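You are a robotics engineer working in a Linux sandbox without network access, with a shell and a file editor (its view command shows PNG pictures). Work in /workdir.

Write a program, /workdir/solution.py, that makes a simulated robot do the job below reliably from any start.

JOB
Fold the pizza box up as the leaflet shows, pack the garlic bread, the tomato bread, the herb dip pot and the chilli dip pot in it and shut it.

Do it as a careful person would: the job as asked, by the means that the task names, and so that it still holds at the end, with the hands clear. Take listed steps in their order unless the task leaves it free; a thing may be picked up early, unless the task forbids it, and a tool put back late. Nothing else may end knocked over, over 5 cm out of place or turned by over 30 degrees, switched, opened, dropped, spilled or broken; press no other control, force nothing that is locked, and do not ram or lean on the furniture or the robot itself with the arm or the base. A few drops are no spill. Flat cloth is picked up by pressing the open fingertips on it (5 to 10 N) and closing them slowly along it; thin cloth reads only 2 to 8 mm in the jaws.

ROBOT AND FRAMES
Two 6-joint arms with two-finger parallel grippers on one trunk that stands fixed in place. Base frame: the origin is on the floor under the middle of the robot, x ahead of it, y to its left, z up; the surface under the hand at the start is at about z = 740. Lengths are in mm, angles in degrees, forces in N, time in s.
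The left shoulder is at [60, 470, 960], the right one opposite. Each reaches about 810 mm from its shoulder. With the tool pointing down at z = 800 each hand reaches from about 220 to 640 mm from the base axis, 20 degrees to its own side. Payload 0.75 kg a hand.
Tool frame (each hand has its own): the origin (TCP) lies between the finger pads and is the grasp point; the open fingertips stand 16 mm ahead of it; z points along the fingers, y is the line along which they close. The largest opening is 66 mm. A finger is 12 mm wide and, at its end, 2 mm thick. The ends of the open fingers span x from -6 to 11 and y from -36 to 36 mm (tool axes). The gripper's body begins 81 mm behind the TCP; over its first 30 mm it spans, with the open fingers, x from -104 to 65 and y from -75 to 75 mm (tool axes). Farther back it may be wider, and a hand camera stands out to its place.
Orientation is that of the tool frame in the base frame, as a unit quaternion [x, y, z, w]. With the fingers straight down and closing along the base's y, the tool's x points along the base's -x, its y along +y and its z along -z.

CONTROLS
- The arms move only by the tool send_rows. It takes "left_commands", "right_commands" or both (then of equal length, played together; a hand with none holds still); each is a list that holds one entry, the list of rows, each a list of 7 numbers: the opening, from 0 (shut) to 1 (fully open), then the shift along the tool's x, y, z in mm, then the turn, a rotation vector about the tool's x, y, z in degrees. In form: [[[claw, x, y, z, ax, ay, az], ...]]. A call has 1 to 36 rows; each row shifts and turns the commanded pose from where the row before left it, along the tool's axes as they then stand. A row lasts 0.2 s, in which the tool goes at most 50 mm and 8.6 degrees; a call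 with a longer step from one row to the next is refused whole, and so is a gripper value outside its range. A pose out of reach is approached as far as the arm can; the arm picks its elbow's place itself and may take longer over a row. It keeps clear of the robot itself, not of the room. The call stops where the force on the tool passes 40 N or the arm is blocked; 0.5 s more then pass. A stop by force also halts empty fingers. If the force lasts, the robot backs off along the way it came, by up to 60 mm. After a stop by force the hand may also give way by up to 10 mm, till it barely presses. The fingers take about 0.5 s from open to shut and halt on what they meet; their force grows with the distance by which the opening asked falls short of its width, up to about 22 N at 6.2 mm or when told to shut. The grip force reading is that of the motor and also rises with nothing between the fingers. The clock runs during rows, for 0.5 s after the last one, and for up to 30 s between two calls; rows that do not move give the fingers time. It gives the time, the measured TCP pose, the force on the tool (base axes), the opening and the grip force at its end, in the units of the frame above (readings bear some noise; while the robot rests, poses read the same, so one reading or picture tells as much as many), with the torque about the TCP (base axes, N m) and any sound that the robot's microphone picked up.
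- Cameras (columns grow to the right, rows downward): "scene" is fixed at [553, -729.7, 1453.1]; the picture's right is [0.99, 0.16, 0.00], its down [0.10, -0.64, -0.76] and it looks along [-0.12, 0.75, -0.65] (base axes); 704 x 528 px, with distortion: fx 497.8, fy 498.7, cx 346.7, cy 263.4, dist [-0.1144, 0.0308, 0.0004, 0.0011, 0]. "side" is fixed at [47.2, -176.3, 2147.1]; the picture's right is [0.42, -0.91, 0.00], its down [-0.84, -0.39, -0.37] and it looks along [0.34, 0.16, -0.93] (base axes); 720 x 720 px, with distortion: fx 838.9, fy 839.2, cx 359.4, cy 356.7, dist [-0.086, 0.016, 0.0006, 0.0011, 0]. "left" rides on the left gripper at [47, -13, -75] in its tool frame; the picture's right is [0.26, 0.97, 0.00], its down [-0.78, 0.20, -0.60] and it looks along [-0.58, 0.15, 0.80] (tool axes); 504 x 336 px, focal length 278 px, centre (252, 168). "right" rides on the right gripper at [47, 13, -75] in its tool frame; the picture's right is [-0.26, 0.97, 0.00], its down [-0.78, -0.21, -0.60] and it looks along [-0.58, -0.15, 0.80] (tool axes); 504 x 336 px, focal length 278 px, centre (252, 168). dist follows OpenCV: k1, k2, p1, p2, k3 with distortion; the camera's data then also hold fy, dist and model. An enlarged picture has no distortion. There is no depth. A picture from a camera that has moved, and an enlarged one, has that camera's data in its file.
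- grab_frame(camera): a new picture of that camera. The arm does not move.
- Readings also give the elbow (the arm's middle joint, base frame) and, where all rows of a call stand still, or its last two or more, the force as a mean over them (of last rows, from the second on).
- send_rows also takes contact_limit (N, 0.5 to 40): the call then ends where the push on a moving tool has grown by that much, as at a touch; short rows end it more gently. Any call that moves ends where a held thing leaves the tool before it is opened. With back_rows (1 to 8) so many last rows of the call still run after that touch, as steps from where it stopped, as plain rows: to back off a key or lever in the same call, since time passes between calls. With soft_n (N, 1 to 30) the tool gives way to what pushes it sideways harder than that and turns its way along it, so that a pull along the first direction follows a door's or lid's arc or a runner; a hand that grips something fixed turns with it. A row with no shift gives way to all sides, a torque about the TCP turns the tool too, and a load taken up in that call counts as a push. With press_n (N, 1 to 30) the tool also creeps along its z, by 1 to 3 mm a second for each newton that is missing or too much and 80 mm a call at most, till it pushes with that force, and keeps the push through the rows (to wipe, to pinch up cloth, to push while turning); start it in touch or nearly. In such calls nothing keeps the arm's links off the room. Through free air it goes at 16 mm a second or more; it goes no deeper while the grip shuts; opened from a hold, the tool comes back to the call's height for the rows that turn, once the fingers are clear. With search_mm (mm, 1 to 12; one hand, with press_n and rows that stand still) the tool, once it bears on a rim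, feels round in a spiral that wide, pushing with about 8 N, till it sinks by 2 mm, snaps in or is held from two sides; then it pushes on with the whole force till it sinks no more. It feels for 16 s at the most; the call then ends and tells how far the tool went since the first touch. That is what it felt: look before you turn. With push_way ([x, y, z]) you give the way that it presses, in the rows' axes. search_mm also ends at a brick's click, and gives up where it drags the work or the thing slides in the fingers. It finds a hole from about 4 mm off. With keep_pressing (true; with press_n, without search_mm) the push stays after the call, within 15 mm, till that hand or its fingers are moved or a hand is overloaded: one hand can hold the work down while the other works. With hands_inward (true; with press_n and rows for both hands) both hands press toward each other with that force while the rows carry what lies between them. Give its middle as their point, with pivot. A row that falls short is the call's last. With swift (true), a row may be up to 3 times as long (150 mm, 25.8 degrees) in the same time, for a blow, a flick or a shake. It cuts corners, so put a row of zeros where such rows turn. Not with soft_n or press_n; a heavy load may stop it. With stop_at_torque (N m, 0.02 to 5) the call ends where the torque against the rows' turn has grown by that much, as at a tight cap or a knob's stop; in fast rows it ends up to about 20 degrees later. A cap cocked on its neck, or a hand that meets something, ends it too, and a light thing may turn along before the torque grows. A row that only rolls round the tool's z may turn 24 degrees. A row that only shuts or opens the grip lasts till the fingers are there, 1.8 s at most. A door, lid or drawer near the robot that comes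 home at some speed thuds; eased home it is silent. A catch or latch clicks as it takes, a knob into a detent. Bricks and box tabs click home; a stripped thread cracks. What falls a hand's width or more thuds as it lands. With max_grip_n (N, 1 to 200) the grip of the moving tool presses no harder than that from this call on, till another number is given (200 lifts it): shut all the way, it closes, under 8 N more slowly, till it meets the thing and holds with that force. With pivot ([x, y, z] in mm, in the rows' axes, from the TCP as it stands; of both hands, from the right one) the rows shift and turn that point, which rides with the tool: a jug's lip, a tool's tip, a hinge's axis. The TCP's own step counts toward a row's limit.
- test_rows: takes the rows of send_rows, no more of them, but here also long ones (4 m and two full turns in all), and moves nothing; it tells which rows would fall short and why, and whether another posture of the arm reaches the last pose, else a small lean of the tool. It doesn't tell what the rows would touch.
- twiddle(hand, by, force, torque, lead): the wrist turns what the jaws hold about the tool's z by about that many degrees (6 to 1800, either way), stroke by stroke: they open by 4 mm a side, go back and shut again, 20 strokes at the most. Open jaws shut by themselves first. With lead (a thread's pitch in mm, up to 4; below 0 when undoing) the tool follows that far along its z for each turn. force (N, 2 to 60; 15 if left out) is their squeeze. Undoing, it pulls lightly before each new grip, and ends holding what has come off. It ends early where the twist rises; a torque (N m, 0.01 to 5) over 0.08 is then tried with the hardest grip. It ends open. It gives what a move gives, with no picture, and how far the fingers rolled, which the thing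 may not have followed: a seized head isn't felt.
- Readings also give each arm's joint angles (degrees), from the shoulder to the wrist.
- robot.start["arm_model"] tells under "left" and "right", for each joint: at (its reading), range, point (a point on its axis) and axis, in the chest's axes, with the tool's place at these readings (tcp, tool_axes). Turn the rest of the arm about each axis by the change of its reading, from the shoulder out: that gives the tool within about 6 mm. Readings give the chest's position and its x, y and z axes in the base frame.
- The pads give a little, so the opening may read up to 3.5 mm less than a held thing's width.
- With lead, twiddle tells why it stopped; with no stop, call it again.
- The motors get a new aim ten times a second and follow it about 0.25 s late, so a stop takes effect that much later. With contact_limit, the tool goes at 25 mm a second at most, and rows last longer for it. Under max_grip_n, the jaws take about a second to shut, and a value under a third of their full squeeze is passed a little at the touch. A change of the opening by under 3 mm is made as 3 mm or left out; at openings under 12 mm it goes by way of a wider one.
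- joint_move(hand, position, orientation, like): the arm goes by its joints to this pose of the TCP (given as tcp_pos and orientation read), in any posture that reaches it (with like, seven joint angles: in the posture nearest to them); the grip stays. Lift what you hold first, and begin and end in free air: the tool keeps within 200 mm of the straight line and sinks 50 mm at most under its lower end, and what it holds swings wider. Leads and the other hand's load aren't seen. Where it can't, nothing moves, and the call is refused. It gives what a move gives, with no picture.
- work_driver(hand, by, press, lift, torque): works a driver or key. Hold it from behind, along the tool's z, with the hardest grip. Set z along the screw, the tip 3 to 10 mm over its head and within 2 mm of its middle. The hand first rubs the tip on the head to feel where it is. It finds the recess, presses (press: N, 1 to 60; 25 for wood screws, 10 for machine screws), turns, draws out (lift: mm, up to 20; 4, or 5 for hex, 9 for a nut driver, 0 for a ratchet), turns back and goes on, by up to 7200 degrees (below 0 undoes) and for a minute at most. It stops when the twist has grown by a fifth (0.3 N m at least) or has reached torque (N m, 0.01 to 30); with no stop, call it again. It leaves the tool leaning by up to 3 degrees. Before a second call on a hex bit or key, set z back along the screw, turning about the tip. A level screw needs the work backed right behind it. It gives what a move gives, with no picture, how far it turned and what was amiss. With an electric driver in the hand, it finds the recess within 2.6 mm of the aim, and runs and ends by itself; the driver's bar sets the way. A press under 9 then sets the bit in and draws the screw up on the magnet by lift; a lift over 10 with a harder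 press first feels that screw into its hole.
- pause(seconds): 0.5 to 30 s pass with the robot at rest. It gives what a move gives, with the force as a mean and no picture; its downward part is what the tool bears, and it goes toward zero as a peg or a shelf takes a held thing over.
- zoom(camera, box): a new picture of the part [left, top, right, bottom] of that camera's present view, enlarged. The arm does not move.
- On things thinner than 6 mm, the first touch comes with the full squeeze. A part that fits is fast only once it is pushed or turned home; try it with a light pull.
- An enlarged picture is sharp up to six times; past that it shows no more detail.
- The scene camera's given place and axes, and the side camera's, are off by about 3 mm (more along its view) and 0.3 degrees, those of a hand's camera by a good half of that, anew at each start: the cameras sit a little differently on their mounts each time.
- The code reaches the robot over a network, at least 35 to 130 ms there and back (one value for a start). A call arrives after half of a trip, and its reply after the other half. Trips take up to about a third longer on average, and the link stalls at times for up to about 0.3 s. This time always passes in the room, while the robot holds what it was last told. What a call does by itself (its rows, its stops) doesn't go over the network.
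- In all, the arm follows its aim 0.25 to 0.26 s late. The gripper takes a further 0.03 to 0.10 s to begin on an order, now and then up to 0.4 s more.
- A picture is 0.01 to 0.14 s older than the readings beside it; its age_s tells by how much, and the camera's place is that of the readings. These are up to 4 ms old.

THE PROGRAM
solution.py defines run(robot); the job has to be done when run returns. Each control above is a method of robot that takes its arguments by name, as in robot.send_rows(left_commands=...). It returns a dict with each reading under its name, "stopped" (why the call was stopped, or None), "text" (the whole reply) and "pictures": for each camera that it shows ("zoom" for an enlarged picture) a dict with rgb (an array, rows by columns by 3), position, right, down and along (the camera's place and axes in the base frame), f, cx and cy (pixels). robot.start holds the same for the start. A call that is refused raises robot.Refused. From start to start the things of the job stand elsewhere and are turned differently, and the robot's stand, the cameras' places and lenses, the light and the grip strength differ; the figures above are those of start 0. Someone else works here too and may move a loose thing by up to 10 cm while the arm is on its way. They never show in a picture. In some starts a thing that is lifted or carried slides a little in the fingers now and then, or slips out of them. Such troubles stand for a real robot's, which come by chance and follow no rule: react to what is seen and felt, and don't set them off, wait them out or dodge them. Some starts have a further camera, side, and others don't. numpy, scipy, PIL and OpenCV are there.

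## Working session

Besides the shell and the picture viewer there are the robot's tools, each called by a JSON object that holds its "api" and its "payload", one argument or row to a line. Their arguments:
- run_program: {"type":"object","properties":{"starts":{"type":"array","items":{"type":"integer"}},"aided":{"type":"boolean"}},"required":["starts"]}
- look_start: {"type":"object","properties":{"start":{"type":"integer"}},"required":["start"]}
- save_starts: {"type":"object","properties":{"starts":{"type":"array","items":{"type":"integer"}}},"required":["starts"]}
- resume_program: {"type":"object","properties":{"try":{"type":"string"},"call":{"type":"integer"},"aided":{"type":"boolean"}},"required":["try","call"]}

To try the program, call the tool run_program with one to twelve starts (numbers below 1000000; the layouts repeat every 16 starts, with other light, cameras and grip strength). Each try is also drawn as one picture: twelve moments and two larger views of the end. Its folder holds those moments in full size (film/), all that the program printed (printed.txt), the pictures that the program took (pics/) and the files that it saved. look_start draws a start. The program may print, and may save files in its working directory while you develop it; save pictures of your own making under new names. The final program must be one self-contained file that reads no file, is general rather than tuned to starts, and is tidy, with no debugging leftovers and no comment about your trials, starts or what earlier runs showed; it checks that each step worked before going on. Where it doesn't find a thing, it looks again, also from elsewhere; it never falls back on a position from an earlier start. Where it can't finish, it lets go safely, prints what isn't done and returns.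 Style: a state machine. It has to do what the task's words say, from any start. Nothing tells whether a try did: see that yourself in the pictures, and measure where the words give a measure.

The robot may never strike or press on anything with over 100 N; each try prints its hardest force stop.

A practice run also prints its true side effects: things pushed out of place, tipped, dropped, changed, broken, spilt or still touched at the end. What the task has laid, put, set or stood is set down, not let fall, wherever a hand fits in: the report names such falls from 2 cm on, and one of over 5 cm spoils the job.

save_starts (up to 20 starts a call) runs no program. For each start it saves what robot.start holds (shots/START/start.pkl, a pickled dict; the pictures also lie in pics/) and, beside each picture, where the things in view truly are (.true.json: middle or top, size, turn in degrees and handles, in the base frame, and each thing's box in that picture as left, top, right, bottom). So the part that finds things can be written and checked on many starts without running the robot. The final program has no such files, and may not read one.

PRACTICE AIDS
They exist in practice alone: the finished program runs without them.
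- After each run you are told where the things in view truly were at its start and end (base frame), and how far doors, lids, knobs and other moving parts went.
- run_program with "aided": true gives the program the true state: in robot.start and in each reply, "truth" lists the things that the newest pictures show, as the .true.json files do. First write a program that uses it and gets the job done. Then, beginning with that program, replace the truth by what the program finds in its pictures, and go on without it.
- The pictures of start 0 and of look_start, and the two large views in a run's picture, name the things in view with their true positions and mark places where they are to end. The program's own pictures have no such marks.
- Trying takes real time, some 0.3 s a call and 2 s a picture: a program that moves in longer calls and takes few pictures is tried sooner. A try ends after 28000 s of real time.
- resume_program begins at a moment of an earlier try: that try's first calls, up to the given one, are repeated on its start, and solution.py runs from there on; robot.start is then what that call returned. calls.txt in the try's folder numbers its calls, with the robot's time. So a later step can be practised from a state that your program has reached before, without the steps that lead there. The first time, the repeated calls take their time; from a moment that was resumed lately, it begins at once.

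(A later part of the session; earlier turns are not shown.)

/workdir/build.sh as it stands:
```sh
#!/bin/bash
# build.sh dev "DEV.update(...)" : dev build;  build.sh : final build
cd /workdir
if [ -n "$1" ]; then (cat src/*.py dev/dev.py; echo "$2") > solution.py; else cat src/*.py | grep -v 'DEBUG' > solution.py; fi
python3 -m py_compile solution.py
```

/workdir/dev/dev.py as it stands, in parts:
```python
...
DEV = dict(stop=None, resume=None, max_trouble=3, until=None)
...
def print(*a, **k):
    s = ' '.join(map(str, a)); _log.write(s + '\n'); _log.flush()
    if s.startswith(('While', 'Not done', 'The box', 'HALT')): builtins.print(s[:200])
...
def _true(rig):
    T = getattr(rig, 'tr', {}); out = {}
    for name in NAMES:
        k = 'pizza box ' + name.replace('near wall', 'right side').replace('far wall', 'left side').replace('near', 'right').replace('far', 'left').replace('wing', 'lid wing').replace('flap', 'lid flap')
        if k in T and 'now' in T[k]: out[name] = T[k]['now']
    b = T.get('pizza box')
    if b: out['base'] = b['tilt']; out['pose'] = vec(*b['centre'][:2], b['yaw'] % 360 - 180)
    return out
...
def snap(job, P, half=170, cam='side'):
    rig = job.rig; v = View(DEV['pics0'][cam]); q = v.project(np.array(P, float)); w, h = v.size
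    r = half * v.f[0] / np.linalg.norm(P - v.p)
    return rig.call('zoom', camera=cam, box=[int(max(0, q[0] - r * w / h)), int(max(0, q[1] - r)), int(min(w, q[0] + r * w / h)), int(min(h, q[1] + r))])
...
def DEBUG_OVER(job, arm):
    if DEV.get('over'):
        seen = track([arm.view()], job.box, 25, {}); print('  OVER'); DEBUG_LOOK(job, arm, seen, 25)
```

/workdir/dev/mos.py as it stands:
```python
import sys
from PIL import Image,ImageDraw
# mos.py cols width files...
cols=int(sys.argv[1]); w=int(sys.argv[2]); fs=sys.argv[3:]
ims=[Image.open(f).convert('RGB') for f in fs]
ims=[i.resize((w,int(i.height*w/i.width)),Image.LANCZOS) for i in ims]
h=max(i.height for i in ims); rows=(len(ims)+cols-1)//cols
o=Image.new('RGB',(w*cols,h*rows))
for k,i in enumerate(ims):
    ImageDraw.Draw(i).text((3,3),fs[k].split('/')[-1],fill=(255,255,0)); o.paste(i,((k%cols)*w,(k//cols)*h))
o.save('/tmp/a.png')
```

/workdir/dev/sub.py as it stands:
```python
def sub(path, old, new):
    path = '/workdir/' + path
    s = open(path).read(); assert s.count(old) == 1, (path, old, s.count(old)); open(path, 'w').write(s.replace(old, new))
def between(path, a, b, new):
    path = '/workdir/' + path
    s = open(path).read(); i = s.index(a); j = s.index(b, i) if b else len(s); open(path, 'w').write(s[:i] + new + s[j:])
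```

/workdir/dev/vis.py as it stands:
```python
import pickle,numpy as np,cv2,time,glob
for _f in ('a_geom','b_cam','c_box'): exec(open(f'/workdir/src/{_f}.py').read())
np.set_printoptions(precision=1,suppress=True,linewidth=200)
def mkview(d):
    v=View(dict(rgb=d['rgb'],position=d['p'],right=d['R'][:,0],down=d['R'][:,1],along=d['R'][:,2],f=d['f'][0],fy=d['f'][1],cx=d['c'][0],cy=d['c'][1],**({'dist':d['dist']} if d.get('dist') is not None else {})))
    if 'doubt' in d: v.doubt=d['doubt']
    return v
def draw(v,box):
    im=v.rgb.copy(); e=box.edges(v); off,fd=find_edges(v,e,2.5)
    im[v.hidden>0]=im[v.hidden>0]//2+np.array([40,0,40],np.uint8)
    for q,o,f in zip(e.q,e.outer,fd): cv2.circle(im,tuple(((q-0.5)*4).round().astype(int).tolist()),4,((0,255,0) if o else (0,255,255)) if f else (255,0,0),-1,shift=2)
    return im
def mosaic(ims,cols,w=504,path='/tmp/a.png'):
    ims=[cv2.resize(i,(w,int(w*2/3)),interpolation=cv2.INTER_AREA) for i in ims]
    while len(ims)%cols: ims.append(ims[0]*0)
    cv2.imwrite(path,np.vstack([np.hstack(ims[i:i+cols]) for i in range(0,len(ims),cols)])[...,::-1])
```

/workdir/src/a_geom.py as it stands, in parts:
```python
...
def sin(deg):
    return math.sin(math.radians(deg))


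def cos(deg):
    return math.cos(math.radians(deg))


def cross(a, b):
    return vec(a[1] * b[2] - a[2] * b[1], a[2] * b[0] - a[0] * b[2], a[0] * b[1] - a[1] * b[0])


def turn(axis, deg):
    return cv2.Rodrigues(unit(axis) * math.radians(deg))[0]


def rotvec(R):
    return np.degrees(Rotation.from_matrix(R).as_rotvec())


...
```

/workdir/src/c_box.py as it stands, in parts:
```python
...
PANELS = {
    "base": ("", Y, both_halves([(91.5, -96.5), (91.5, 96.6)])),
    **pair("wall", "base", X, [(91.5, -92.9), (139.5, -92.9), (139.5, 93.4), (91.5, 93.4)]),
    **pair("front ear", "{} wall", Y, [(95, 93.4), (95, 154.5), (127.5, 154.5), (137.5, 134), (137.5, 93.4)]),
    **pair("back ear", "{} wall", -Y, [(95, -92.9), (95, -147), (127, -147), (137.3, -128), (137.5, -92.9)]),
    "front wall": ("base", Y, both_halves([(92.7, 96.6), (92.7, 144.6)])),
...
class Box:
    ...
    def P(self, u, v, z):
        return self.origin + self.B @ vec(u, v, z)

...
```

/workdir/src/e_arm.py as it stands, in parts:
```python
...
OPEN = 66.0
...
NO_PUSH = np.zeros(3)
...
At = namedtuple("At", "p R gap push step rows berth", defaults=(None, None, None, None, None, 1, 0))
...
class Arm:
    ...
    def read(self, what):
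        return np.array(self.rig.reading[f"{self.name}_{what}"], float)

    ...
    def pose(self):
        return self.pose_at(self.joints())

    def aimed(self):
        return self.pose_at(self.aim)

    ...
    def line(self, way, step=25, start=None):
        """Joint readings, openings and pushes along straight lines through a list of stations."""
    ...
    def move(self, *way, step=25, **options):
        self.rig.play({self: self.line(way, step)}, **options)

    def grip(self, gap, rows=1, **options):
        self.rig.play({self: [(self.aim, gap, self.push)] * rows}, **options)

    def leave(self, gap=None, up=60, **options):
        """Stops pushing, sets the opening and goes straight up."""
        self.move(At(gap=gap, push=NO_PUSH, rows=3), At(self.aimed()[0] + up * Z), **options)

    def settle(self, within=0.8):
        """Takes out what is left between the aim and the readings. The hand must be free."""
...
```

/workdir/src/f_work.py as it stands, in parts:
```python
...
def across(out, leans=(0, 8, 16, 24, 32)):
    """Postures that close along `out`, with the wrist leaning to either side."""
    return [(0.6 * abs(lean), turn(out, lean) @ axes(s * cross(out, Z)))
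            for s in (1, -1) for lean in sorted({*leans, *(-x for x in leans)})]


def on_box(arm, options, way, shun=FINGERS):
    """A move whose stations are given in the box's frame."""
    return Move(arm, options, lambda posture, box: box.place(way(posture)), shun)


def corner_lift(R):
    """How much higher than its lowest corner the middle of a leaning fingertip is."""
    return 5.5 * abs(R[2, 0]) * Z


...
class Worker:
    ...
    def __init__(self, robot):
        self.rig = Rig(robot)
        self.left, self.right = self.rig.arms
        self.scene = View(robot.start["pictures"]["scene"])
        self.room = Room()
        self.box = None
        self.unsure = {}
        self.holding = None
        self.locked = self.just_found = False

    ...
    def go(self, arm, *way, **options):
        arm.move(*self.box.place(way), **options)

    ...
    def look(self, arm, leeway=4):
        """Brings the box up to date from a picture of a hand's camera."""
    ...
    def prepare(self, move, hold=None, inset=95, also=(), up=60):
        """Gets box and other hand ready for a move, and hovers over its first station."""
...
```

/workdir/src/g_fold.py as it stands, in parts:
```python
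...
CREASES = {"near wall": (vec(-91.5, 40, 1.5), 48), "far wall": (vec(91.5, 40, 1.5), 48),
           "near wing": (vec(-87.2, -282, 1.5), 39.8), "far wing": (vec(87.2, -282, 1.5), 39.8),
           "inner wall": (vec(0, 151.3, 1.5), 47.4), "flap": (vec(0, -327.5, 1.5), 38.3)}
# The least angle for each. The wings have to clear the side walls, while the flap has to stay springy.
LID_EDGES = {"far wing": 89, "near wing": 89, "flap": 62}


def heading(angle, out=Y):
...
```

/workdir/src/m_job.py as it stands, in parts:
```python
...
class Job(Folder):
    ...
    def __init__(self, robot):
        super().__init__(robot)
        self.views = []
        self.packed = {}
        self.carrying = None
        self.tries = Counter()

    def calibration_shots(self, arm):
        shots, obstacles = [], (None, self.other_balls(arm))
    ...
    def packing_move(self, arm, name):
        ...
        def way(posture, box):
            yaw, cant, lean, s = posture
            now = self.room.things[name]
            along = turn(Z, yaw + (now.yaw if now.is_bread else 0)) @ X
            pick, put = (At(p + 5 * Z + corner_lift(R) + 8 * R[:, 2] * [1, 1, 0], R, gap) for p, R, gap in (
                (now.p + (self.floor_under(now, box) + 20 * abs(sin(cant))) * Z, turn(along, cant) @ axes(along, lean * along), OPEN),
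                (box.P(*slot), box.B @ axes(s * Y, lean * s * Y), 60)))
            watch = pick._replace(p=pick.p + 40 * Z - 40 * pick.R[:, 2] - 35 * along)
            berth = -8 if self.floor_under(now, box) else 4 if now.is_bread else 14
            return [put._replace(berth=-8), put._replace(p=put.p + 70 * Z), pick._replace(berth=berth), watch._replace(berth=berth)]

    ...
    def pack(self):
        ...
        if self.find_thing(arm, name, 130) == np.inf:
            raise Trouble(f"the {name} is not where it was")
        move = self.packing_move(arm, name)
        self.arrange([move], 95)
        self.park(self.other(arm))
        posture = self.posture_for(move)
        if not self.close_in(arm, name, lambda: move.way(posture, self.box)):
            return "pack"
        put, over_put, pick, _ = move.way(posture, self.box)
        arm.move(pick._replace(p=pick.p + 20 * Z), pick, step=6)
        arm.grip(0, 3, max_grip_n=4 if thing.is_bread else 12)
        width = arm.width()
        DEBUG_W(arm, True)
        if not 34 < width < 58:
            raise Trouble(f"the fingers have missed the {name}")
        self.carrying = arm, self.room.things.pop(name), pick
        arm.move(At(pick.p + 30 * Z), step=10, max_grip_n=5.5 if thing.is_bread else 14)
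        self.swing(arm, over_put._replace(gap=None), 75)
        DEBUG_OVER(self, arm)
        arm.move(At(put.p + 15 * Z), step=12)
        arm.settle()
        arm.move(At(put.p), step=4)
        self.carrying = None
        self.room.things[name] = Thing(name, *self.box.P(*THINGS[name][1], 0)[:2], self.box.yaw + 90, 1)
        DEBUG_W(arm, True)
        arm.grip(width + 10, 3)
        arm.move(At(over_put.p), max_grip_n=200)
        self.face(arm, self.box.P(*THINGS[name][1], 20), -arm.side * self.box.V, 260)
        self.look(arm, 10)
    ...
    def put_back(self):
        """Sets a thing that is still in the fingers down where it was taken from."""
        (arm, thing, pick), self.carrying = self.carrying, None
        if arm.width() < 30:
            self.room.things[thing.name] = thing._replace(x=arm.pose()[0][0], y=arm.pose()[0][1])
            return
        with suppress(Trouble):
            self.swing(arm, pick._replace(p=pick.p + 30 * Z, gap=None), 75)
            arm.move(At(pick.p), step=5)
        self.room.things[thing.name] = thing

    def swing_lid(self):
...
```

{"api": "resume_program", "payload": {
  "try": "114_start183",
  "call": 600,
  "aided": true
}}

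```text
start 183: the program ran to its end; ended at 1450 s after 70 calls; force stops 0; side effects: none; picture: runs/118_start183/film.png
truly, at the start (base frame, mm): pizza box middle [488.0, 145.0, 741.0], turned 171.0 degrees; garlic bread middle [342.0, 406.0, 750.0], turned -54.0 degrees; pizza box inside top [488.0, 144.0, 743.0], turned 171.0 degrees; tomato bread middle [632.0, 476.0, 750.0], turned -93.0 degrees; herb dip pot middle [453.0, -300.0, 751.0], turned -60.0 degrees; chilli dip pot middle [591.0, -276.0, 751.0], turned -118.0 degrees; pizza box right side middle [374.0, 164.0, 741.0], turned to 0.0 degrees (shut 90.0, open 0.0); pizza box right front ear middle [394.0, 285.0, 741.0], turned to -0.0 degrees (shut 90.0, open 0.0); pizza box right lid wing middle [345.0, -74.0, 741.0], turned to 0.0 degrees (shut 90.0, open 0.0); pizza box right back ear middle [355.0, 45.0, 741.0], turned to 0.0 degrees (shut 90.0, open 0.0); pizza box front wall middle [508.0, 265.0, 741.0], turned to -0.0 degrees (shut 90.0, open 0.0); pizza box wall top middle [512.0, 292.0, 741.0], turned to -0.0 degrees (shut 90.0, open 0.0); pizza box lid middle [450.0, -88.0, 741.0], turned to 0.0 degrees (shut 90.0, open 0.0); pizza box inner wall middle [517.0, 318.0, 741.0], turned to 0.0 degrees (shut 90.0, open 0.0); pizza box lid flap middle [433.0, -197.0, 741.0], turned to 0.0 degrees (shut 90.0, open 0.0); pizza box back wall middle [469.0, 26.0, 741.0], turned to -0.0 degrees (shut 90.0, open 0.0)
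truly, at the end (base frame, mm): pizza box middle [376.0, 62.0, 741.0], turned 180.0 degrees; garlic bread middle [412.0, 85.0, 753.0], turned -179.0 degrees; pizza box inside top [376.0, 60.0, 743.0], turned 180.0 degrees; tomato bread middle [339.0, 86.0, 753.0], turned 1.0 degrees; herb dip pot middle [407.0, 9.0, 754.0], turned -30.0 degrees; chilli dip pot middle [339.0, 14.0, 754.0], turned -33.0 degrees; pizza box right lid wing middle [286.0, -167.0, 800.0], turned to 81.9 degrees (shut 90.0, open 0.0); pizza box right back ear middle [311.0, -31.0, 766.0], turned to 91.1 degrees (shut 90.0, open 0.0); pizza box lid middle [375.0, -169.0, 781.0], turned to -1.8 degrees (shut 90.0, open 0.0); pizza box back wall middle [376.0, -58.0, 749.0], turned to 17.6 degrees (shut 90.0, open 0.0); pizza box left back ear middle [441.0, -33.0, 766.0], turned to 86.9 degrees (shut 90.0, open 0.0); pizza box left lid wing middle [458.0, -167.0, 800.0], turned to 102.6 degrees (shut 90.0, open 0.0); pizza box right side middle [285.0, 62.0, 766.0], turned to 89.5 degrees (shut 90.0, open 0.0); pizza box lid flap middle [375.0, -257.0, 825.0], turned to 74.2 degrees (shut 90.0, open 0.0); pizza box left side middle [468.0, 61.0, 766.0], turned to 89.1 degrees (shut 90.0, open 0.0); pizza box wall top middle [377.0, 155.0, 790.0], turned to 86.9 degrees (shut 90.0, open 0.0)
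truly, parts that move: pizza box right side turns from 90 (shut) to 0 (open) degrees: 0 at the start, 0 to 89.5 on the way, 89.5 at the end; pizza box right front ear turns from 90 (shut) to 0 (open) degrees: -0 at the start, -0 to 89.6 on the way, 89.6 at the end; pizza box right lid wing turns from 90 (shut) to 0 (open) degrees: 0 at the start, 0 to 81.9 on the way, 81.9 at the end; pizza box right back ear turns from 90 (shut) to 0 (open) degrees: 0 at the start, 0 to 91.2 on the way, 91.1 at the end; pizza box front wall turns from 90 (shut) to 0 (open) degrees: -0 at the start, -0 to 89.5 on the way, 89.4 at the end; pizza box wall top turns from 90 (shut) to 0 (open) degrees: -0 at the start, -0 to 88.5 on the way, 86.9 at the end; pizza box lid turns from 90 (shut) to 0 (open) degrees: 0 at the start, -1.8 to 0 on the way, -1.8 at the end; pizza box inner wall turns from 90 (shut) to 0 (open) degrees: 0 at the start, 0 to 92.4 on the way, 92.2 at the end
HALT
```

```bash
cd /workdir && cut -c1-170 runs/118_start183/log.txt; cat dev/looks.py | head -30
```

```text
resume 114_start183 600
== pack @600 t=1349 real=0
  thing 603 herb 452,-296,0 s0.92 ([453.0, -300.0, 751.0], -60.0, 0)
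slide [424.  123.   -2.8] to [375.  65.   0.]
  look 606 l 0.97/57 [423.5 123.7  -2.5] err [-3.5  3.7  0.5] 
   pinch the front wall 8.5
  look 614 l 0.93/165 [373.1  65.1  -0. ] err [-2.9  3.1 -0. ] 
  thing 617 herb 452,-296,0 s0.90 ([453.0, -300.0, 751.0], -60.0, 0)
  thing 622 herb 451,-296,0 s0.86 ([453.0, -300.0, 751.0], -60.0, 0)
   w 49.0
  OVER
  look 627 r 1.00/84 [374.7  62.4  -0.3] err [-1.3  0.4 -0.3] fWg 109/103
   w 49.0
  look 636 r 0.98/178 [373.6  63.7  -0.2] err [-2.4  1.7 -0.2] lid 4/-2 fWg 109/103
  thing 637 herb 405,13,0 s0.85 ([407.0, 9.0, 754.0], -30.0, 0)
== pack @637 t=1411 real=33
  thing 639 chil 590,-270,0 s0.91 ([591.0, -276.0, 751.0], -118.0, 0)
  thing 641 chil 590,-272,0 s0.91 ([591.0, -276.0, 751.0], -118.0, 0)
  thing 646 chil 615,-318,0 s0.20 ([617.0, -323.0, 751.0], -123.0, 0)
== pack @646 t=1420 real=38
  thing 648 chil 616,-318,0 s0.87 ([617.0, -323.0, 751.0], -123.0, 0)
  thing 650 chil 615,-318,0 s0.92 ([617.0, -323.0, 751.0], -123.0, 0)
  thing 655 chil 615,-318,0 s0.89 ([617.0, -323.0, 751.0], -123.0, 0)
   w 48.2
  OVER
  look 660 r 0.99/86 [372.7  58.   -0.2] err [-3.3 -4.  -0.2] 
   w 47.9
  look 669 r 1.00/203 [373.6  63.2  -0.2] err [-2.4  1.2 -0.2] fWg 109/103
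  thing 670 chil 337,20,0 s0.77 ([339.0, 14.0, 754.0], -33.0, 0)
== pack @670 t=1449 real=53
== swing_lid @670 t=1449 real=53
HALT
import sys; exec(open('/workdir/dev/vis.py').read())
ims=[]
for a in sys.argv[1:]:
    run,n=a.split(':'); d=pickle.load(open(glob.glob(f'/workdir/runs/{run}*/look_{int(n):04d}.pkl')[0],'rb'))
    for v in d['views']:
        im=draw(mkview(v),Box(d['after'])); cv2.putText(im,a,(4,16),0,0.5,(255,255,0),1); ims.append(im)
mosaic(ims,min(3,len(ims)) if len(ims)!=4 else 2)
```

```bash
cd /workdir && python3 - <<'E'
exec(open('dev/sub.py').read())
sub('src/m_job.py', "            now = self.room.things[name]\n", "            now = self.room.things.get(name, thing)\n")
sub('src/m_job.py', '''        put, over_put, pick, _ = move.way(posture, self.box)
''', '''        _, over_put, pick, _ = move.way(posture, self.box)
''')
sub('src/m_job.py', '''        DEBUG_OVER(self, arm)
        arm.move(At(put.p + 15 * Z), step=12)
''', '''        with suppress(Trouble):
            self.look(arm, 25)
        put, over_put, _, _ = move.way(posture, self.box)
        arm.move(At(over_put.p, put.R), At(put.p + 15 * Z), step=12)
''')
E
cat > /tmp/exp1.py <<'E'
def pry_x(self, arm, name, hold, **V):
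    (crease, length), out = CREASES[name], PANELS[name][1]
    cams = V.get('cams', ('scene',))
    def lever(R, roll, width):
        T = turn(cross(out, Z), roll)
        return At(crease + (length - 61.5) * out + 1.5 * Z + corner_lift(R) + T @ out * width / 2, T @ R)
    def way(R):
        last = lever(R, 12, OPEN)
        pressing = [lever(R, *stage)._replace(push=-21 * Z) for stage in ((-2.6, OPEN), (22, 58), (44, 40))]
        return pressing + [last._replace(p=last.p + 60 * Z)]
    def say(tag):
        T = {}
        for cam in cams: snap(self, self.box.P(*(crease + 10 * out)), 60, cam); T.update(_true(self.rig))
        p, Rr = arm.pose(); w = arm.width(); y = Rr[:, 1] * np.sign(Rr[:, 1] @ self.box.B @ out)
        tips = [(p + s * y * w / 2 - self.box.origin) @ self.box.B - crease * [1, 1, 0] for s in (-1, 1)]
        print(self.rig.n, tag, f"{T.get(name, -99):.1f} lid {T.get('lid', -99):.1f} BW {T.get('back wall', -99):.1f}", T.get('pose'), 'in', tips[0], 'out', tips[1], 'w', w, 'g', arm.read('finger_force'), 'F', arm.read('contact_force') @ self.box.B, 'T', round(arm.read("wrist_torque") @ self.box.B @ cross(out, Z), 2))
    R = self.prepare(on_box(arm, across(out), way), hold)
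    print('R', R.round(2).tolist())
    start = lever(R, -4, OPEN)
    self.go(arm, At(start.p + 7 * Z, start.R))
    arm.settle(); say('over')
    self.unsure[name] = (20, 10)
    with suppress(Stopped):
        self.go(arm, At(start.p + 1.5 * Z, step=4), At(push=-21 * Z)); say('pressed')
        for roll in np.arange(-3.4, 0.5, 0.6):
            if arm.read("wrist_torque") @ self.box.B @ cross(out, Z) < -0.3:
                break
            self.go(arm, lever(R, roll, OPEN))
        say(f'touch {roll:.1f}')
        self.go(arm, At(push=-21 * Z - 4.5 * out))
        arm.grip(0, max_grip_n=17); say('gripped')
        behind, rolls = np.clip(arm.width() - length, 0, 26), np.linspace(3.5, 44.5, 8)
        widths = [behind * cos(roll) + math.sqrt(length**2 - (behind * sin(roll))**2) for roll in rolls]
        arm.gap = min(widths[-1] - 3, widths[0] - 8)
        for roll, width in zip(rolls, widths):
            self.go(arm, lever(R, roll, width)._replace(push=-21 * Z - 4.5 * out * (roll < 20))); say(f'roll {roll:.0f}')
        self.go(arm, At(push=-14 * Z, rows=5))
    rolled = np.linalg.norm(rotvec(arm.aimed()[1] @ (self.box.B @ R).T))
    self.go(arm, At(gap=min(arm.width() + 8, OPEN), push=-4 * Z, rows=4),
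            *(lever(R, roll, OPEN)._replace(gap=OPEN, push=NO_PUSH, rows=3) for roll in (30, 12) if roll < rolled), max_grip_n=200)
    arm.leave(OPEN); say('left')
def exp(job):
    print(DEV['pics0'].keys())
    pry_x(job, job.right, 'near wing', 'lid')
E
./build.sh dev "$(cat /tmp/exp1.py)
DEV.update(resume=('114_start178',615), exp=exp)"
```

```text
(no output)
```

{"api": "resume_program", "payload": {
  "try": "114_start178",
  "call": 615,
  "aided": true
}}

```text
start 178: the program ran to its end; ended at 1393 s after 38 calls; force stops 1, the hardest at 40 N; side effects: pizza lid is still touched; picture: runs/119_start178/film.png
truly, at the start (base frame, mm): pizza box middle [411.0, 154.0, 741.0], turned 159.0 degrees; garlic bread middle [466.0, 466.0, 750.0], turned -105.0 degrees; pizza box inside top [410.0, 153.0, 743.0], turned 159.0 degrees; tomato bread middle [671.0, 419.0, 750.0], turned -102.0 degrees; herb dip pot middle [401.0, -296.0, 751.0], turned -76.0 degrees; chilli dip pot middle [588.0, -284.0, 751.0], turned -108.0 degrees; pizza box lid middle [328.0, -67.0, 741.0], turned to 0.0 degrees (shut 90.0, open 0.0); pizza box left lid wing middle [426.0, -107.0, 741.0], turned to 0.0 degrees (shut 90.0, open 0.0); pizza box back wall middle [369.0, 41.0, 741.0], turned to -0.0 degrees (shut 90.0, open 0.0); pizza box right lid wing middle [228.0, -33.0, 741.0], turned to 0.0 degrees (shut 90.0, open 0.0); pizza box lid flap middle [289.0, -171.0, 741.0], turned to 0.0 degrees (shut 90.0, open 0.0); pizza box left back ear middle [477.0, 1.0, 741.0], turned to 0.0 degrees (shut 90.0, open 0.0); pizza box right back ear middle [261.0, 82.0, 741.0], turned to 0.0 degrees (shut 90.0, open 0.0); pizza box right front ear middle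 [346.0, 309.0, 741.0], turned to -0.0 degrees (shut 90.0, open 0.0); pizza box right side middle [303.0, 195.0, 741.0], turned to 0.0 degrees (shut 90.0, open 0.0); pizza box front wall middle [453.0, 267.0, 741.0], turned to -0.0 degrees (shut 90.0, open 0.0)
truly, at the end (base frame, mm): pizza box middle [426.0, 131.0, 744.0], turned -180.0 degrees; garlic bread middle [466.0, 466.0, 750.0], turned -105.0 degrees; pizza box inside top [426.0, 129.0, 746.0], turned -180.0 degrees; tomato bread middle [671.0, 419.0, 750.0], turned -102.0 degrees; herb dip pot middle [401.0, -296.0, 751.0], turned -76.0 degrees; chilli dip pot middle [588.0, -284.0, 751.0], turned -108.0 degrees; pizza box back wall middle [426.0, 10.0, 741.0], turned to 1.6 degrees (shut 90.0, open 0.0); pizza box lid middle [426.0, -105.0, 741.0], turned to 0.1 degrees (shut 90.0, open 0.0); pizza box left back ear middle [490.0, 37.0, 766.0], turned to 89.0 degrees (shut 90.0, open 0.0); pizza box right back ear middle [361.0, 36.0, 766.0], turned to 89.1 degrees (shut 90.0, open 0.0); pizza box right lid wing middle [320.0, -109.0, 742.0], turned to 0.4 degrees (shut 90.0, open 0.0); pizza box left lid wing middle [509.0, -109.0, 760.0], turned to 102.8 degrees (shut 90.0, open 0.0); pizza box lid flap middle [426.0, -214.0, 751.0], turned to 29.8 degrees (shut 90.0, open 0.0); pizza box left side middle [517.0, 130.0, 769.0], turned to 89.5 degrees (shut 90.0, open 0.0); pizza box right side middle [334.0, 130.0, 769.0], turned to 89.5 degrees (shut 90.0, open 0.0); pump barrel middle [355.0, -382.0, 794.0], turned -90.0 degrees
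truly, parts that move: pizza box lid turns from 90 (shut) to 0 (open) degrees: 0 at the start, -1.6 to 4.5 on the way, 0.1 at the end; pizza box left lid wing turns from 90 (shut) to 0 (open) degrees: 0 at the start, 0 to 172 on the way, 102.8 at the end; pizza box back wall turns from 90 (shut) to 0 (open) degrees: -0 at the start, -1.4 to 84.6 on the way, 1.6 at the end; pizza box right lid wing turns from 90 (shut) to 0 (open) degrees: 0 at the start, 0 to 8.4 on the way, 0.4 at the end; pizza box lid flap turns from 90 (shut) to 0 (open) degrees: 0 at the start, -21.4 to 58.6 on the way, 29.8 at the end; pizza box left back ear turns from 90 (shut) to 0 (open) degrees: 0 at the start, -24.3 to 151.6 on the way, 89 at the end; pizza box right back ear turns from 90 (shut) to 0 (open) degrees: 0 at the start, -35.7 to 153.8 on the way, 89.1 at the end; pizza box right front ear turns from 90 (shut) to 0 (open) degrees: -0 at the start, -35.7 to 151.9 on the way, 89.6 at the end
HALT
```

```bash
cd /workdir && cut -c1-220 runs/119_start178/log.txt; ls runs/119_start178/pics | tail -30 | tr '\n' ' '
```

```text
resume 114_start178 615
dict_keys(['scene', 'side'])
   posture right 11 0
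  look 617 r 1.00/30 [421.5 124.   -0.3] err [-4.5 -7.  -0.3] 
R [[0.0, 1.0, 0.0], [1.0, 0.0, 0.0], [0.0, 0.0, -1.0]]
623 over 0.4 lid 0.1 BW 1.6 [426. 131.   0.] in [22.1  1.1 11.4] out [-43.7   0.9   6.8] w 66.0 g 0.0 F [ 3.2  3.5 -3.1] T -0.01
625 pressed 0.4 lid 0.1 BW 1.6 [426. 131.   0.] in [21.3  0.2  4.8] out [-43.6   0.1   0. ] w 65.1 g 0.0 F [ 0.7 -0.5 24.7] T 0.7
630 touch -1.0 0.4 lid 0.1 BW 1.6 [426. 131.   0.] in [20.9  0.3  2.6] out [-45.   -0.4   0.4] w 66.0 g 0.2 F [-2.7 -1.4 21.4] T -0.84
633 gripped 0.4 lid 0.1 BW 1.6 [426. 131.   0.] in [21.1  0.2  2.6] out [-39.4  -0.8   0.1] w 60.5 g 16.5 F [-5.2 -1.9 20.9] T -0.66
635 roll 4 8.4 lid 0.1 BW 1.6 [426. 131.   0.] in [21.2  0.   2.6] out [-38.8  -0.9   5.6] w 60.1 g 15.7 F [-4.2 -1.4 19.4] T -0.81
637 roll 9 0.3 lid 0.1 BW 1.6 [426. 131.   0.] in [20.9  0.   2.8] out [-28.2  -0.3   9.9] w 49.6 g 0.6 F [ 0.3  1.7 15.1] T -0.6
639 roll 15 0.3 lid 0.1 BW 1.6 [426. 131.   0.] in [20.9  0.2  3. ] out [-26.3  -0.1  14.7] w 48.7 g 0.1 F [-1.9  0.7 17.4] T -0.57
641 roll 21 0.3 lid 0.1 BW 1.6 [426. 131.   0.] in [21.2  0.3  2.9] out [-24.9  -0.1  19.5] w 49.0 g 0.1 F [ 1.   1.7 18.8] T -0.59
643 roll 27 0.3 lid 0.1 BW 1.6 [426. 131.   0.] in [21.2  0.1  3.1] out [-22.7  -0.2  24.3] w 48.7 g 0.1 F [ 2.4  2.7 17.7] T -0.53
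645 roll 33 0.3 lid 0.1 BW 1.6 [426. 131.   0.] in [21.2  0.   3.3] out [-19.6  -0.3  28.6] w 48.0 g 0.0 F [ 2.   2.1 18.4] T -0.51
647 roll 39 0.3 lid 0.1 BW 1.6 [426. 131.   0.] in [21.3  0.   3.3] out [-16.3  -0.3  32.6] w 47.7 g 0.0 F [ 2.   2.  19.2] T -0.45
649 roll 44 0.3 lid 0.1 BW 1.6 [426. 131.   0.] in [21.6 -0.1  3.6] out [-12.2  -0.5  35.9] w 46.8 g 0.0 F [ 1.4  1.2 21.3] T -0.38
653 left 0.4 lid 0.1 BW 1.6 [426. 131.   0.] in [22.   0.9 61.8] out [-42.4   0.6  74.6] w 65.7 g 0.1 F [-0.3 -0.8 -3.1] T -0.05
HALT
675_right.json 675_right.png 678_right.json 678_right.png 684_zoom.json 684_zoom.png 686_zoom.json 686_zoom.png 691_zoom.json 691_zoom.png 694_zoom.json 694_zoom.png 696_zoom.json 696_zoom.png 698_zoom.json 698_zoom.png 700_zoom.json 700_zoom.png 702_zoom.json 702_zoom.png 704_zoom.json 704_zoom.png 706_zoom.json 706_zoom.png 708_zoom.json 708_zoom.png 710_zoom.json 710_zoom.png 714_zoom.json 714_zoom.png 
```

```bash
cd /workdir && python3 dev/mos.py 2 600 runs/119_start178/pics/{691,694,696,698}_zoom.png
```

```text
(no output)
```

View /tmp/a.png

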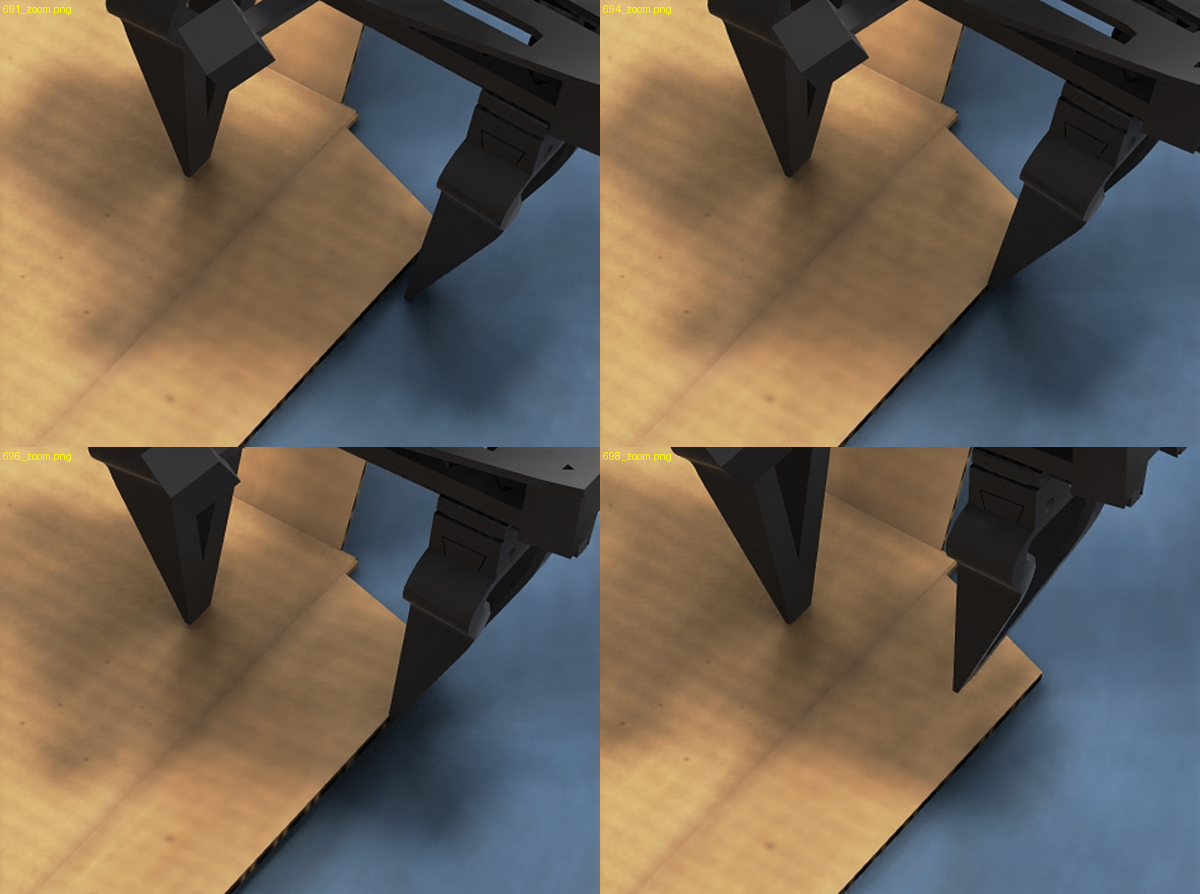

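```bash
cd /workdir && cat > /tmp/exp1.py <<'E'
def pry_x(self, arm, name, hold, grip=17, down=21, inward=4.5, upto=8, first=False, **V):
    (crease, length), out = CREASES[name], PANELS[name][1]
    cams = V.get('cams', ('scene',)); line = []
    def lever(R, roll, width):
        T = turn(cross(out, Z), roll)
        return At(crease + (length - 61.5) * out + 1.5 * Z + corner_lift(R) + T @ out * width / 2, T @ R)
    def way(R):
        last = lever(R, 12, OPEN)
        pressing = [lever(R, *stage)._replace(push=-21 * Z) for stage in ((-2.6, OPEN), (22, 58), (44, 40))]
        return pressing + [last._replace(p=last.p + 60 * Z)]
    def say(tag):
        T = {}
        for cam in cams: snap(self, self.box.P(*(crease + 10 * out)), 60, cam); T.update(_true(self.rig))
        p, Rr = arm.pose(); w = arm.width(); y = Rr[:, 1] * np.sign(Rr[:, 1] @ self.box.B @ out)
        tips = [(p + s * y * w / 2 - self.box.origin) @ self.box.B - crease * [1, 1, 0] for s in (-1, 1)]
        line.append(f"{tag}: a{T.get(name, -99):.1f} in{-tips[0] @ out:.1f} z{tips[1][2]:.1f} w{w} g{arm.read('finger_force')} F{(arm.read('contact_force') @ self.box.B).round()[::2]}")
        return T
    R = self.prepare(on_box(arm, across(out), way), hold)
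    start = lever(R, -4, OPEN)
    self.go(arm, At(start.p + 7 * Z, start.R))
    arm.settle()
    self.unsure[name] = (20, 10)
    with suppress(Stopped):
        self.go(arm, At(start.p + 1.5 * Z, step=4), At(push=-down * Z))
        for roll in np.arange(-3.4, 0.5, 0.6):
            if arm.read("wrist_torque") @ self.box.B @ cross(out, Z) < V.get('torque', -0.3):
                break
            self.go(arm, lever(R, roll, OPEN))
        self.go(arm, At(push=-down * Z - inward * out))
        arm.grip(0, max_grip_n=grip); say(f'grip@{roll:.1f}')
        behind, rolls = np.clip(arm.width() - length, 0, 26), np.linspace(3.5, 44.5, 8)
        widths = [behind * cos(roll) + math.sqrt(length**2 - (behind * sin(roll))**2) for roll in rolls]
        arm.gap = min(widths[-1] - 3, widths[0] - 8)
        self.go(arm, *[lever(R, roll, width)._replace(push=-down * Z - inward * out * (roll < 20)) for roll, width in zip(rolls, widths)][:upto]); say('top')
        if upto == 8: self.go(arm, At(push=-14 * Z, rows=5))
    rolled = np.linalg.norm(rotvec(arm.aimed()[1] @ (self.box.B @ R).T))
    self.go(arm, At(gap=min(arm.width() + 8, OPEN), push=-4 * Z, rows=4),
            *(lever(R, roll, OPEN)._replace(gap=OPEN, push=NO_PUSH, rows=3) for roll in (30, 12) if roll < rolled), max_grip_n=200)
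    arm.leave(OPEN); T = say('left')
    print(grip, down, inward, V, '|', ' | '.join(line[:-1]), '| rest', T.get(name), T.get('pose'))
    self.unsure = {}
E
./build.sh dev "$(cat /tmp/exp1.py)
def exp(job):
    for g, d, i in ((17, 21, 4.5), (17, 21, 9), (200, 21, 4.5), (200, 26, 4.5), (200, 26, 9), (17, 21, 4.5), (17, 26, 9), (200, 26, 4.5), (200, 26, 9), (17, 21, 4.5)):
        pry_x(job, job.right, 'near wing', 'lid', g, d, i, upto=2)
DEV.update(resume=('114_start178',615), exp=exp)"
```

```text
(no output)
```

{"api": "resume_program", "payload": {
  "try": "114_start178",
  "call": 615,
  "aided": true
}}

```text
start 178: the program crashed; ended at 1449 s after 79 calls; force stops 1, the hardest at 46 N; side effects: pizza lid is still touched; picture: runs/120_start178/film.png
truly, at the start (base frame, mm): pizza box middle [411.0, 154.0, 741.0], turned 159.0 degrees; garlic bread middle [466.0, 466.0, 750.0], turned -105.0 degrees; pizza box inside top [410.0, 153.0, 743.0], turned 159.0 degrees; tomato bread middle [671.0, 419.0, 750.0], turned -102.0 degrees; herb dip pot middle [401.0, -296.0, 751.0], turned -76.0 degrees; chilli dip pot middle [588.0, -284.0, 751.0], turned -108.0 degrees; pizza box lid middle [328.0, -67.0, 741.0], turned to 0.0 degrees (shut 90.0, open 0.0); pizza box left lid wing middle [426.0, -107.0, 741.0], turned to 0.0 degrees (shut 90.0, open 0.0); pizza box back wall middle [369.0, 41.0, 741.0], turned to -0.0 degrees (shut 90.0, open 0.0); pizza box right lid wing middle [228.0, -33.0, 741.0], turned to 0.0 degrees (shut 90.0, open 0.0); pizza box lid flap middle [289.0, -171.0, 741.0], turned to 0.0 degrees (shut 90.0, open 0.0); pizza box left back ear middle [477.0, 1.0, 741.0], turned to 0.0 degrees (shut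 90.0, open 0.0); pizza box right back ear middle [261.0, 82.0, 741.0], turned to 0.0 degrees (shut 90.0, open 0.0); pizza box right front ear middle [346.0, 309.0, 741.0], turned to -0.0 degrees (shut 90.0, open 0.0); pizza box right side middle [303.0, 195.0, 741.0], turned to 0.0 degrees (shut 90.0, open 0.0); pizza box front wall middle [453.0, 267.0, 741.0], turned to -0.0 degrees (shut 90.0, open 0.0)
truly, at the end (base frame, mm): pizza box middle [425.0, 131.0, 744.0], turned -179.0 degrees; garlic bread middle [466.0, 466.0, 750.0], turned -105.0 degrees; pizza box inside top [425.0, 129.0, 745.0], turned -179.0 degrees; tomato bread middle [671.0, 419.0, 750.0], turned -102.0 degrees; herb dip pot middle [401.0, -296.0, 751.0], turned -76.0 degrees; chilli dip pot middle [588.0, -284.0, 751.0], turned -108.0 degrees; pizza box back wall middle [426.0, 10.0, 742.0], turned to 1.6 degrees (shut 90.0, open 0.0); pizza box right lid wing middle [322.0, -109.0, 743.0], turned to 5.3 degrees (shut 90.0, open 0.0); pizza box lid middle [427.0, -105.0, 742.0], turned to -0.4 degrees (shut 90.0, open 0.0); pizza box left back ear middle [491.0, 38.0, 766.0], turned to 89.0 degrees (shut 90.0, open 0.0); pizza box right back ear middle [361.0, 36.0, 766.0], turned to 89.1 degrees (shut 90.0, open 0.0); pizza box left lid wing middle [510.0, -107.0, 760.0], turned to 102.7 degrees (shut 90.0, open 0.0); pizza box lid flap middle [428.0, -213.0, 751.0], turned to 29.8 degrees (shut 90.0, open 0.0); pizza box left side middle [517.0, 132.0, 768.0], turned to 89.4 degrees (shut 90.0, open 0.0); pizza box right side middle [333.0, 130.0, 768.0], turned to 89.5 degrees (shut 90.0, open 0.0); pump barrel middle [355.0, -382.0, 794.0], turned -90.0 degrees
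truly, parts that move: pizza box lid turns from 90 (shut) to 0 (open) degrees: 0 at the start, -0.4 to 0.2 on the way, -0.4 at the end; pizza box left lid wing turns from 90 (shut) to 0 (open) degrees: 0 at the start, 0 to 102.8 on the way, 102.7 at the end; pizza box back wall turns from 90 (shut) to 0 (open) degrees: -0 at the start, -0 to 1.6 on the way, 1.6 at the end; pizza box right lid wing turns from 90 (shut) to 0 (open) degrees: 0 at the start, 0 to 21.6 on the way, 5.3 at the end; pizza box lid flap turns from 90 (shut) to 0 (open) degrees: 0 at the start, 0 to 29.9 on the way, 29.8 at the end; pizza box left back ear turns from 90 (shut) to 0 (open) degrees: 0 at the start, 0 to 89.1 on the way, 89 at the end; pizza box right back ear turns from 90 (shut) to 0 (open) degrees: 0 at the start, 0 to 89.1 on the way, 89.1 at the end; pizza box right front ear turns from 90 (shut) to 0 (open) degrees: -0 at the start, -0 to -0 on the way, -0 at the end
Traceback (most recent call last):
  File "solution.py", line 2280, in run
    try: _run(robot)
         ~~~~^^^^^^^
  File "solution.py", line 2137, in run
    state = DEBUG_START(job)
  File "solution.py", line 2252, in DEBUG_START
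    if 'exp' in DEV: DEV['exp'](job); raise _Halt
                     ~~~~~~~~~~^^^^^
  File "solution.py", line 2330, in exp
    pry_x(job, job.right, 'near wing', 'lid', g, d, i, upto=2)
    ~~~~~^^^^^^^^^^^^^^^^^^^^^^^^^^^^^^^^^^^^^^^^^^^^^^^^^^^^^
  File "solution.py", line 2323, in pry_x
    self.go(arm, At(gap=min(arm.width() + 8, OPEN), push=-4 * Z, rows=4),
    ~~~~~~~^^^^^^^^^^^^^^^^^^^^^^^^^^^^^^^^^^^^^^^^^^^^^^^^^^^^^^^^^^^^^^
  File "solution.py", line 1063, in go
    arm.move(*self.box.place(way), **options)
    ~~~~~~~~^^^^^^^^^^^^^^^^^^^^^^^^^^^^^^^^^
  File "solution.py", line 848, in move
    self.rig.play({self: self.line(way, step)}, **options)
    ~~~~~~~~~~~~~^^^^^^^^^^^^^^^^^^^^^^^^^^^^^^^^^^^^^^^^^
  File "solution.py", line 999, in play
    self.call("send_rows", **{f"{arm.name}_commands": [r[i:i + 36]] for arm, r in rows.items()}, **options)
    ~~~~~~~~~^^^^^^^^^^^^^^^^^^^^^^^^^^^^^^^^^^^^^^^^^^^^^^^^^^^^^^^^^^^^^^^^^^^^^^^^^^^^^^^^^^^^^^^^^^^^^^
  File "solution.py", line 2170, in _logged
    try: r = _call(self, control, **kw)
             ~~~~~^^^^^^^^^^^^^^^^^^^^^
  File "solution.py", line 985, in call
    raise Stopped(cut_short)
<run_path>.Stopped: stopped in row 2 (right hand): the force on the tool passed its limit at 46 N (the readings are from after the stop); the commanded pose is now the measured one
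```

```bash
cd /workdir && grep -v 'look\|posture' $(ls -d runs/*_start178 | tail -1)/log.txt | cut -c1-220
```

```text
resume 114_start178 615
17 21 4.5 {} | grip@-1.0: a0.3 in19.2 z0.2 w58.6 g15.8 F[-4. 22.] | top: a0.3 in19.5 z9.9 w47.7 g0.1 F[-1. 18.] | rest 0.4 [426. 131.   0.]
17 21 9 {} | grip@-1.6: a0.4 in18.3 z-0.1 w57.7 g15.0 F[-6. 22.] | top: a17.1 in18.6 z11.5 w57.0 g13.7 F[-11.  24.] | rest 2.4 [426. 131.   0.]
200 21 4.5 {} | grip@-1.0: a2.3 in21.3 z-0.0 w60.5 g20.9 F[-7. 26.] | top: a19.3 in18.9 z12.1 w56.7 g15.7 F[-10.  30.] | rest 4.4 [425. 131.   0.]
  STOP 692 send_rows stopped in row 2 (right hand): the force on the tool passed its limit at 46 N 
Traceback (most recent call last):
  File "solution.py", line 2280, in run
    try: _run(robot)
         ~~~~^^^^^^^
  File "solution.py", line 2137, in run
    state = DEBUG_START(job)
  File "solution.py", line 2252, in DEBUG_START
    if 'exp' in DEV: DEV['exp'](job); raise _Halt
                     ~~~~~~~~~~^^^^^
  File "solution.py", line 2330, in exp
    pry_x(job, job.right, 'near wing', 'lid', g, d, i, upto=2)
    ~~~~~^^^^^^^^^^^^^^^^^^^^^^^^^^^^^^^^^^^^^^^^^^^^^^^^^^^^^
  File "solution.py", line 2323, in pry_x
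    self.go(arm, At(gap=min(arm.width() + 8, OPEN), push=-4 * Z, rows=4),
    ~~~~~~~^^^^^^^^^^^^^^^^^^^^^^^^^^^^^^^^^^^^^^^^^^^^^^^^^^^^^^^^^^^^^^
  File "solution.py", line 1063, in go
    arm.move(*self.box.place(way), **options)
    ~~~~~~~~^^^^^^^^^^^^^^^^^^^^^^^^^^^^^^^^^
  File "solution.py", line 848, in move
    self.rig.play({self: self.line(way, step)}, **options)
    ~~~~~~~~~~~~~^^^^^^^^^^^^^^^^^^^^^^^^^^^^^^^^^^^^^^^^^
  File "solution.py", line 999, in play
    self.call("send_rows", **{f"{arm.name}_commands": [r[i:i + 36]] for arm, r in rows.items()}, **options)
    ~~~~~~~~~^^^^^^^^^^^^^^^^^^^^^^^^^^^^^^^^^^^^^^^^^^^^^^^^^^^^^^^^^^^^^^^^^^^^^^^^^^^^^^^^^^^^^^^^^^^^^^
  File "solution.py", line 2170, in _logged
    try: r = _call(self, control, **kw)
             ~~~~~^^^^^^^^^^^^^^^^^^^^^
  File "solution.py", line 985, in call
    raise Stopped(cut_short)
<run_path>.Stopped: stopped in row 2 (right hand): the force on the tool passed its limit at 46 N (the readings are from after the stop); the commanded pose is now the measured one
```

```bash
cd /workdir && python3 - <<'E'
exec(open('dev/sub.py').read())
sub('src/g_fold.py', '''        R = self.prepare(on_box(arm, across(out), way), hold)
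        start = lever(R, -4, OPEN)
''', '''        R = self.prepare(on_box(arm, across(out), way), hold)
        # The edge is lifted by friction alone. If it has slipped off, the next try presses harder against it.
        start, inward = lever(R, -4, OPEN), -PRYING_PUSHES[self.tries[name] % len(PRYING_PUSHES)] * out
        self.tries[name] += 1
''')
sub('src/g_fold.py', "self.go(arm, At(push=-21 * Z - 4.5 * out))", "self.go(arm, At(push=-21 * Z + inward))")
sub('src/g_fold.py', "push=-21 * Z - 4.5 * out * (roll < 20))", "push=-21 * Z + inward * (roll < 20))")
sub('src/g_fold.py', '''"flap": 62}
''', '''"flap": 62}
PRYING_PUSHES = (4.5, 7, 9)
''')
sub('src/m_job.py', "        self.carrying = None\n        self.tries = Counter()\n", "        self.carrying = None\n")
sub('src/f_work.py', "        self.holding = None\n        self.locked", "        self.tries = Counter()\n        self.holding = None\n        self.locked")
E
./build.sh dev "
def exp(job):
    job.tries['near wing'] = 2
    state = 'fold_wings'
    while state != 'swing_lid':
        print('==', state, job.rig.n)
        try: state = getattr(job, state)()
        except Trouble as t: print('trouble', t); job.recover()
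DEV.update(resume=('114_start178',615), exp=exp)"
```

```text
(no output)
```

{"api": "resume_program", "payload": {
  "try": "114_start178",
  "call": 615,
  "aided": true
}}

```text
start 178: the program ran to its end; ended at 1908 s after 277 calls; force stops 0; side effects: none; picture: runs/121_start178/film.png
truly, at the start (base frame, mm): pizza box middle [411.0, 154.0, 741.0], turned 159.0 degrees; garlic bread middle [466.0, 466.0, 750.0], turned -105.0 degrees; pizza box inside top [410.0, 153.0, 743.0], turned 159.0 degrees; tomato bread middle [671.0, 419.0, 750.0], turned -102.0 degrees; herb dip pot middle [401.0, -296.0, 751.0], turned -76.0 degrees; chilli dip pot middle [588.0, -284.0, 751.0], turned -108.0 degrees; pizza box lid middle [328.0, -67.0, 741.0], turned to 0.0 degrees (shut 90.0, open 0.0); pizza box left lid wing middle [426.0, -107.0, 741.0], turned to 0.0 degrees (shut 90.0, open 0.0); pizza box back wall middle [369.0, 41.0, 741.0], turned to -0.0 degrees (shut 90.0, open 0.0); pizza box right lid wing middle [228.0, -33.0, 741.0], turned to 0.0 degrees (shut 90.0, open 0.0); pizza box lid flap middle [289.0, -171.0, 741.0], turned to 0.0 degrees (shut 90.0, open 0.0); pizza box left back ear middle [477.0, 1.0, 741.0], turned to 0.0 degrees (shut 90.0, open 0.0); pizza box right back ear middle [261.0, 82.0, 741.0], turned to 0.0 degrees (shut 90.0, open 0.0); pizza box right front ear middle [346.0, 309.0, 741.0], turned to -0.0 degrees (shut 90.0, open 0.0); pizza box right side middle [303.0, 195.0, 741.0], turned to 0.0 degrees (shut 90.0, open 0.0); pizza box front wall middle [453.0, 267.0, 741.0], turned to -0.0 degrees (shut 90.0, open 0.0)
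truly, at the end (base frame, mm): pizza box middle [379.0, 113.0, 741.0], turned -179.0 degrees; garlic bread middle [413.0, 129.0, 753.0], turned -179.0 degrees; pizza box inside top [379.0, 111.0, 743.0], turned -179.0 degrees; tomato bread middle [342.0, 136.0, 753.0], turned 1.0 degrees; herb dip pot middle [413.0, 57.0, 754.0], turned -166.0 degrees; chilli dip pot middle [340.0, 47.0, 754.0], turned -107.0 degrees; pizza box right lid wing middle [294.0, -116.0, 800.0], turned to 88.2 degrees (shut 90.0, open 0.0); pizza box right back ear middle [315.0, 14.0, 766.0], turned to 79.4 degrees (shut 90.0, open 0.0); pizza box lid middle [382.0, -117.0, 781.0], turned to -1.5 degrees (shut 90.0, open 0.0); pizza box back wall middle [381.0, -7.0, 749.0], turned to 17.6 degrees (shut 90.0, open 0.0); pizza box left lid wing middle [465.0, -114.0, 800.0], turned to 102.5 degrees (shut 90.0, open 0.0); pizza box left back ear middle [446.0, 16.0, 766.0], turned to 79.3 degrees (shut 90.0, open 0.0); pizza box lid flap middle [383.0, -205.0, 826.0], turned to 73.5 degrees (shut 90.0, open 0.0); pizza box right side middle [288.0, 112.0, 766.0], turned to 89.2 degrees (shut 90.0, open 0.0); pizza box left side middle [471.0, 114.0, 766.0], turned to 89.3 degrees (shut 90.0, open 0.0); pizza box wall top middle [378.0, 207.0, 790.0], turned to 90.2 degrees (shut 90.0, open 0.0)
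truly, parts that move: pizza box lid turns from 90 (shut) to 0 (open) degrees: 0 at the start, -10.3 to 8.3 on the way, -1.5 at the end; pizza box left lid wing turns from 90 (shut) to 0 (open) degrees: 0 at the start, 0 to 102.8 on the way, 102.5 at the end; pizza box back wall turns from 90 (shut) to 0 (open) degrees: -0 at the start, -0 to 71.8 on the way, 17.6 at the end; pizza box right lid wing turns from 90 (shut) to 0 (open) degrees: 0 at the start, 0 to 167.7 on the way, 88.2 at the end; pizza box lid flap turns from 90 (shut) to 0 (open) degrees: 0 at the start, 0 to 125.2 on the way, 73.5 at the end; pizza box left back ear turns from 90 (shut) to 0 (open) degrees: 0 at the start, 0 to 89.1 on the way, 79.3 at the end; pizza box right back ear turns from 90 (shut) to 0 (open) degrees: 0 at the start, 0 to 89.1 on the way, 79.4 at the end; pizza box right front ear turns from 90 (shut) to 0 (open) degrees: -0 at the start, -0 to 89.6 on the way, 89.6 at the end
HALT
```

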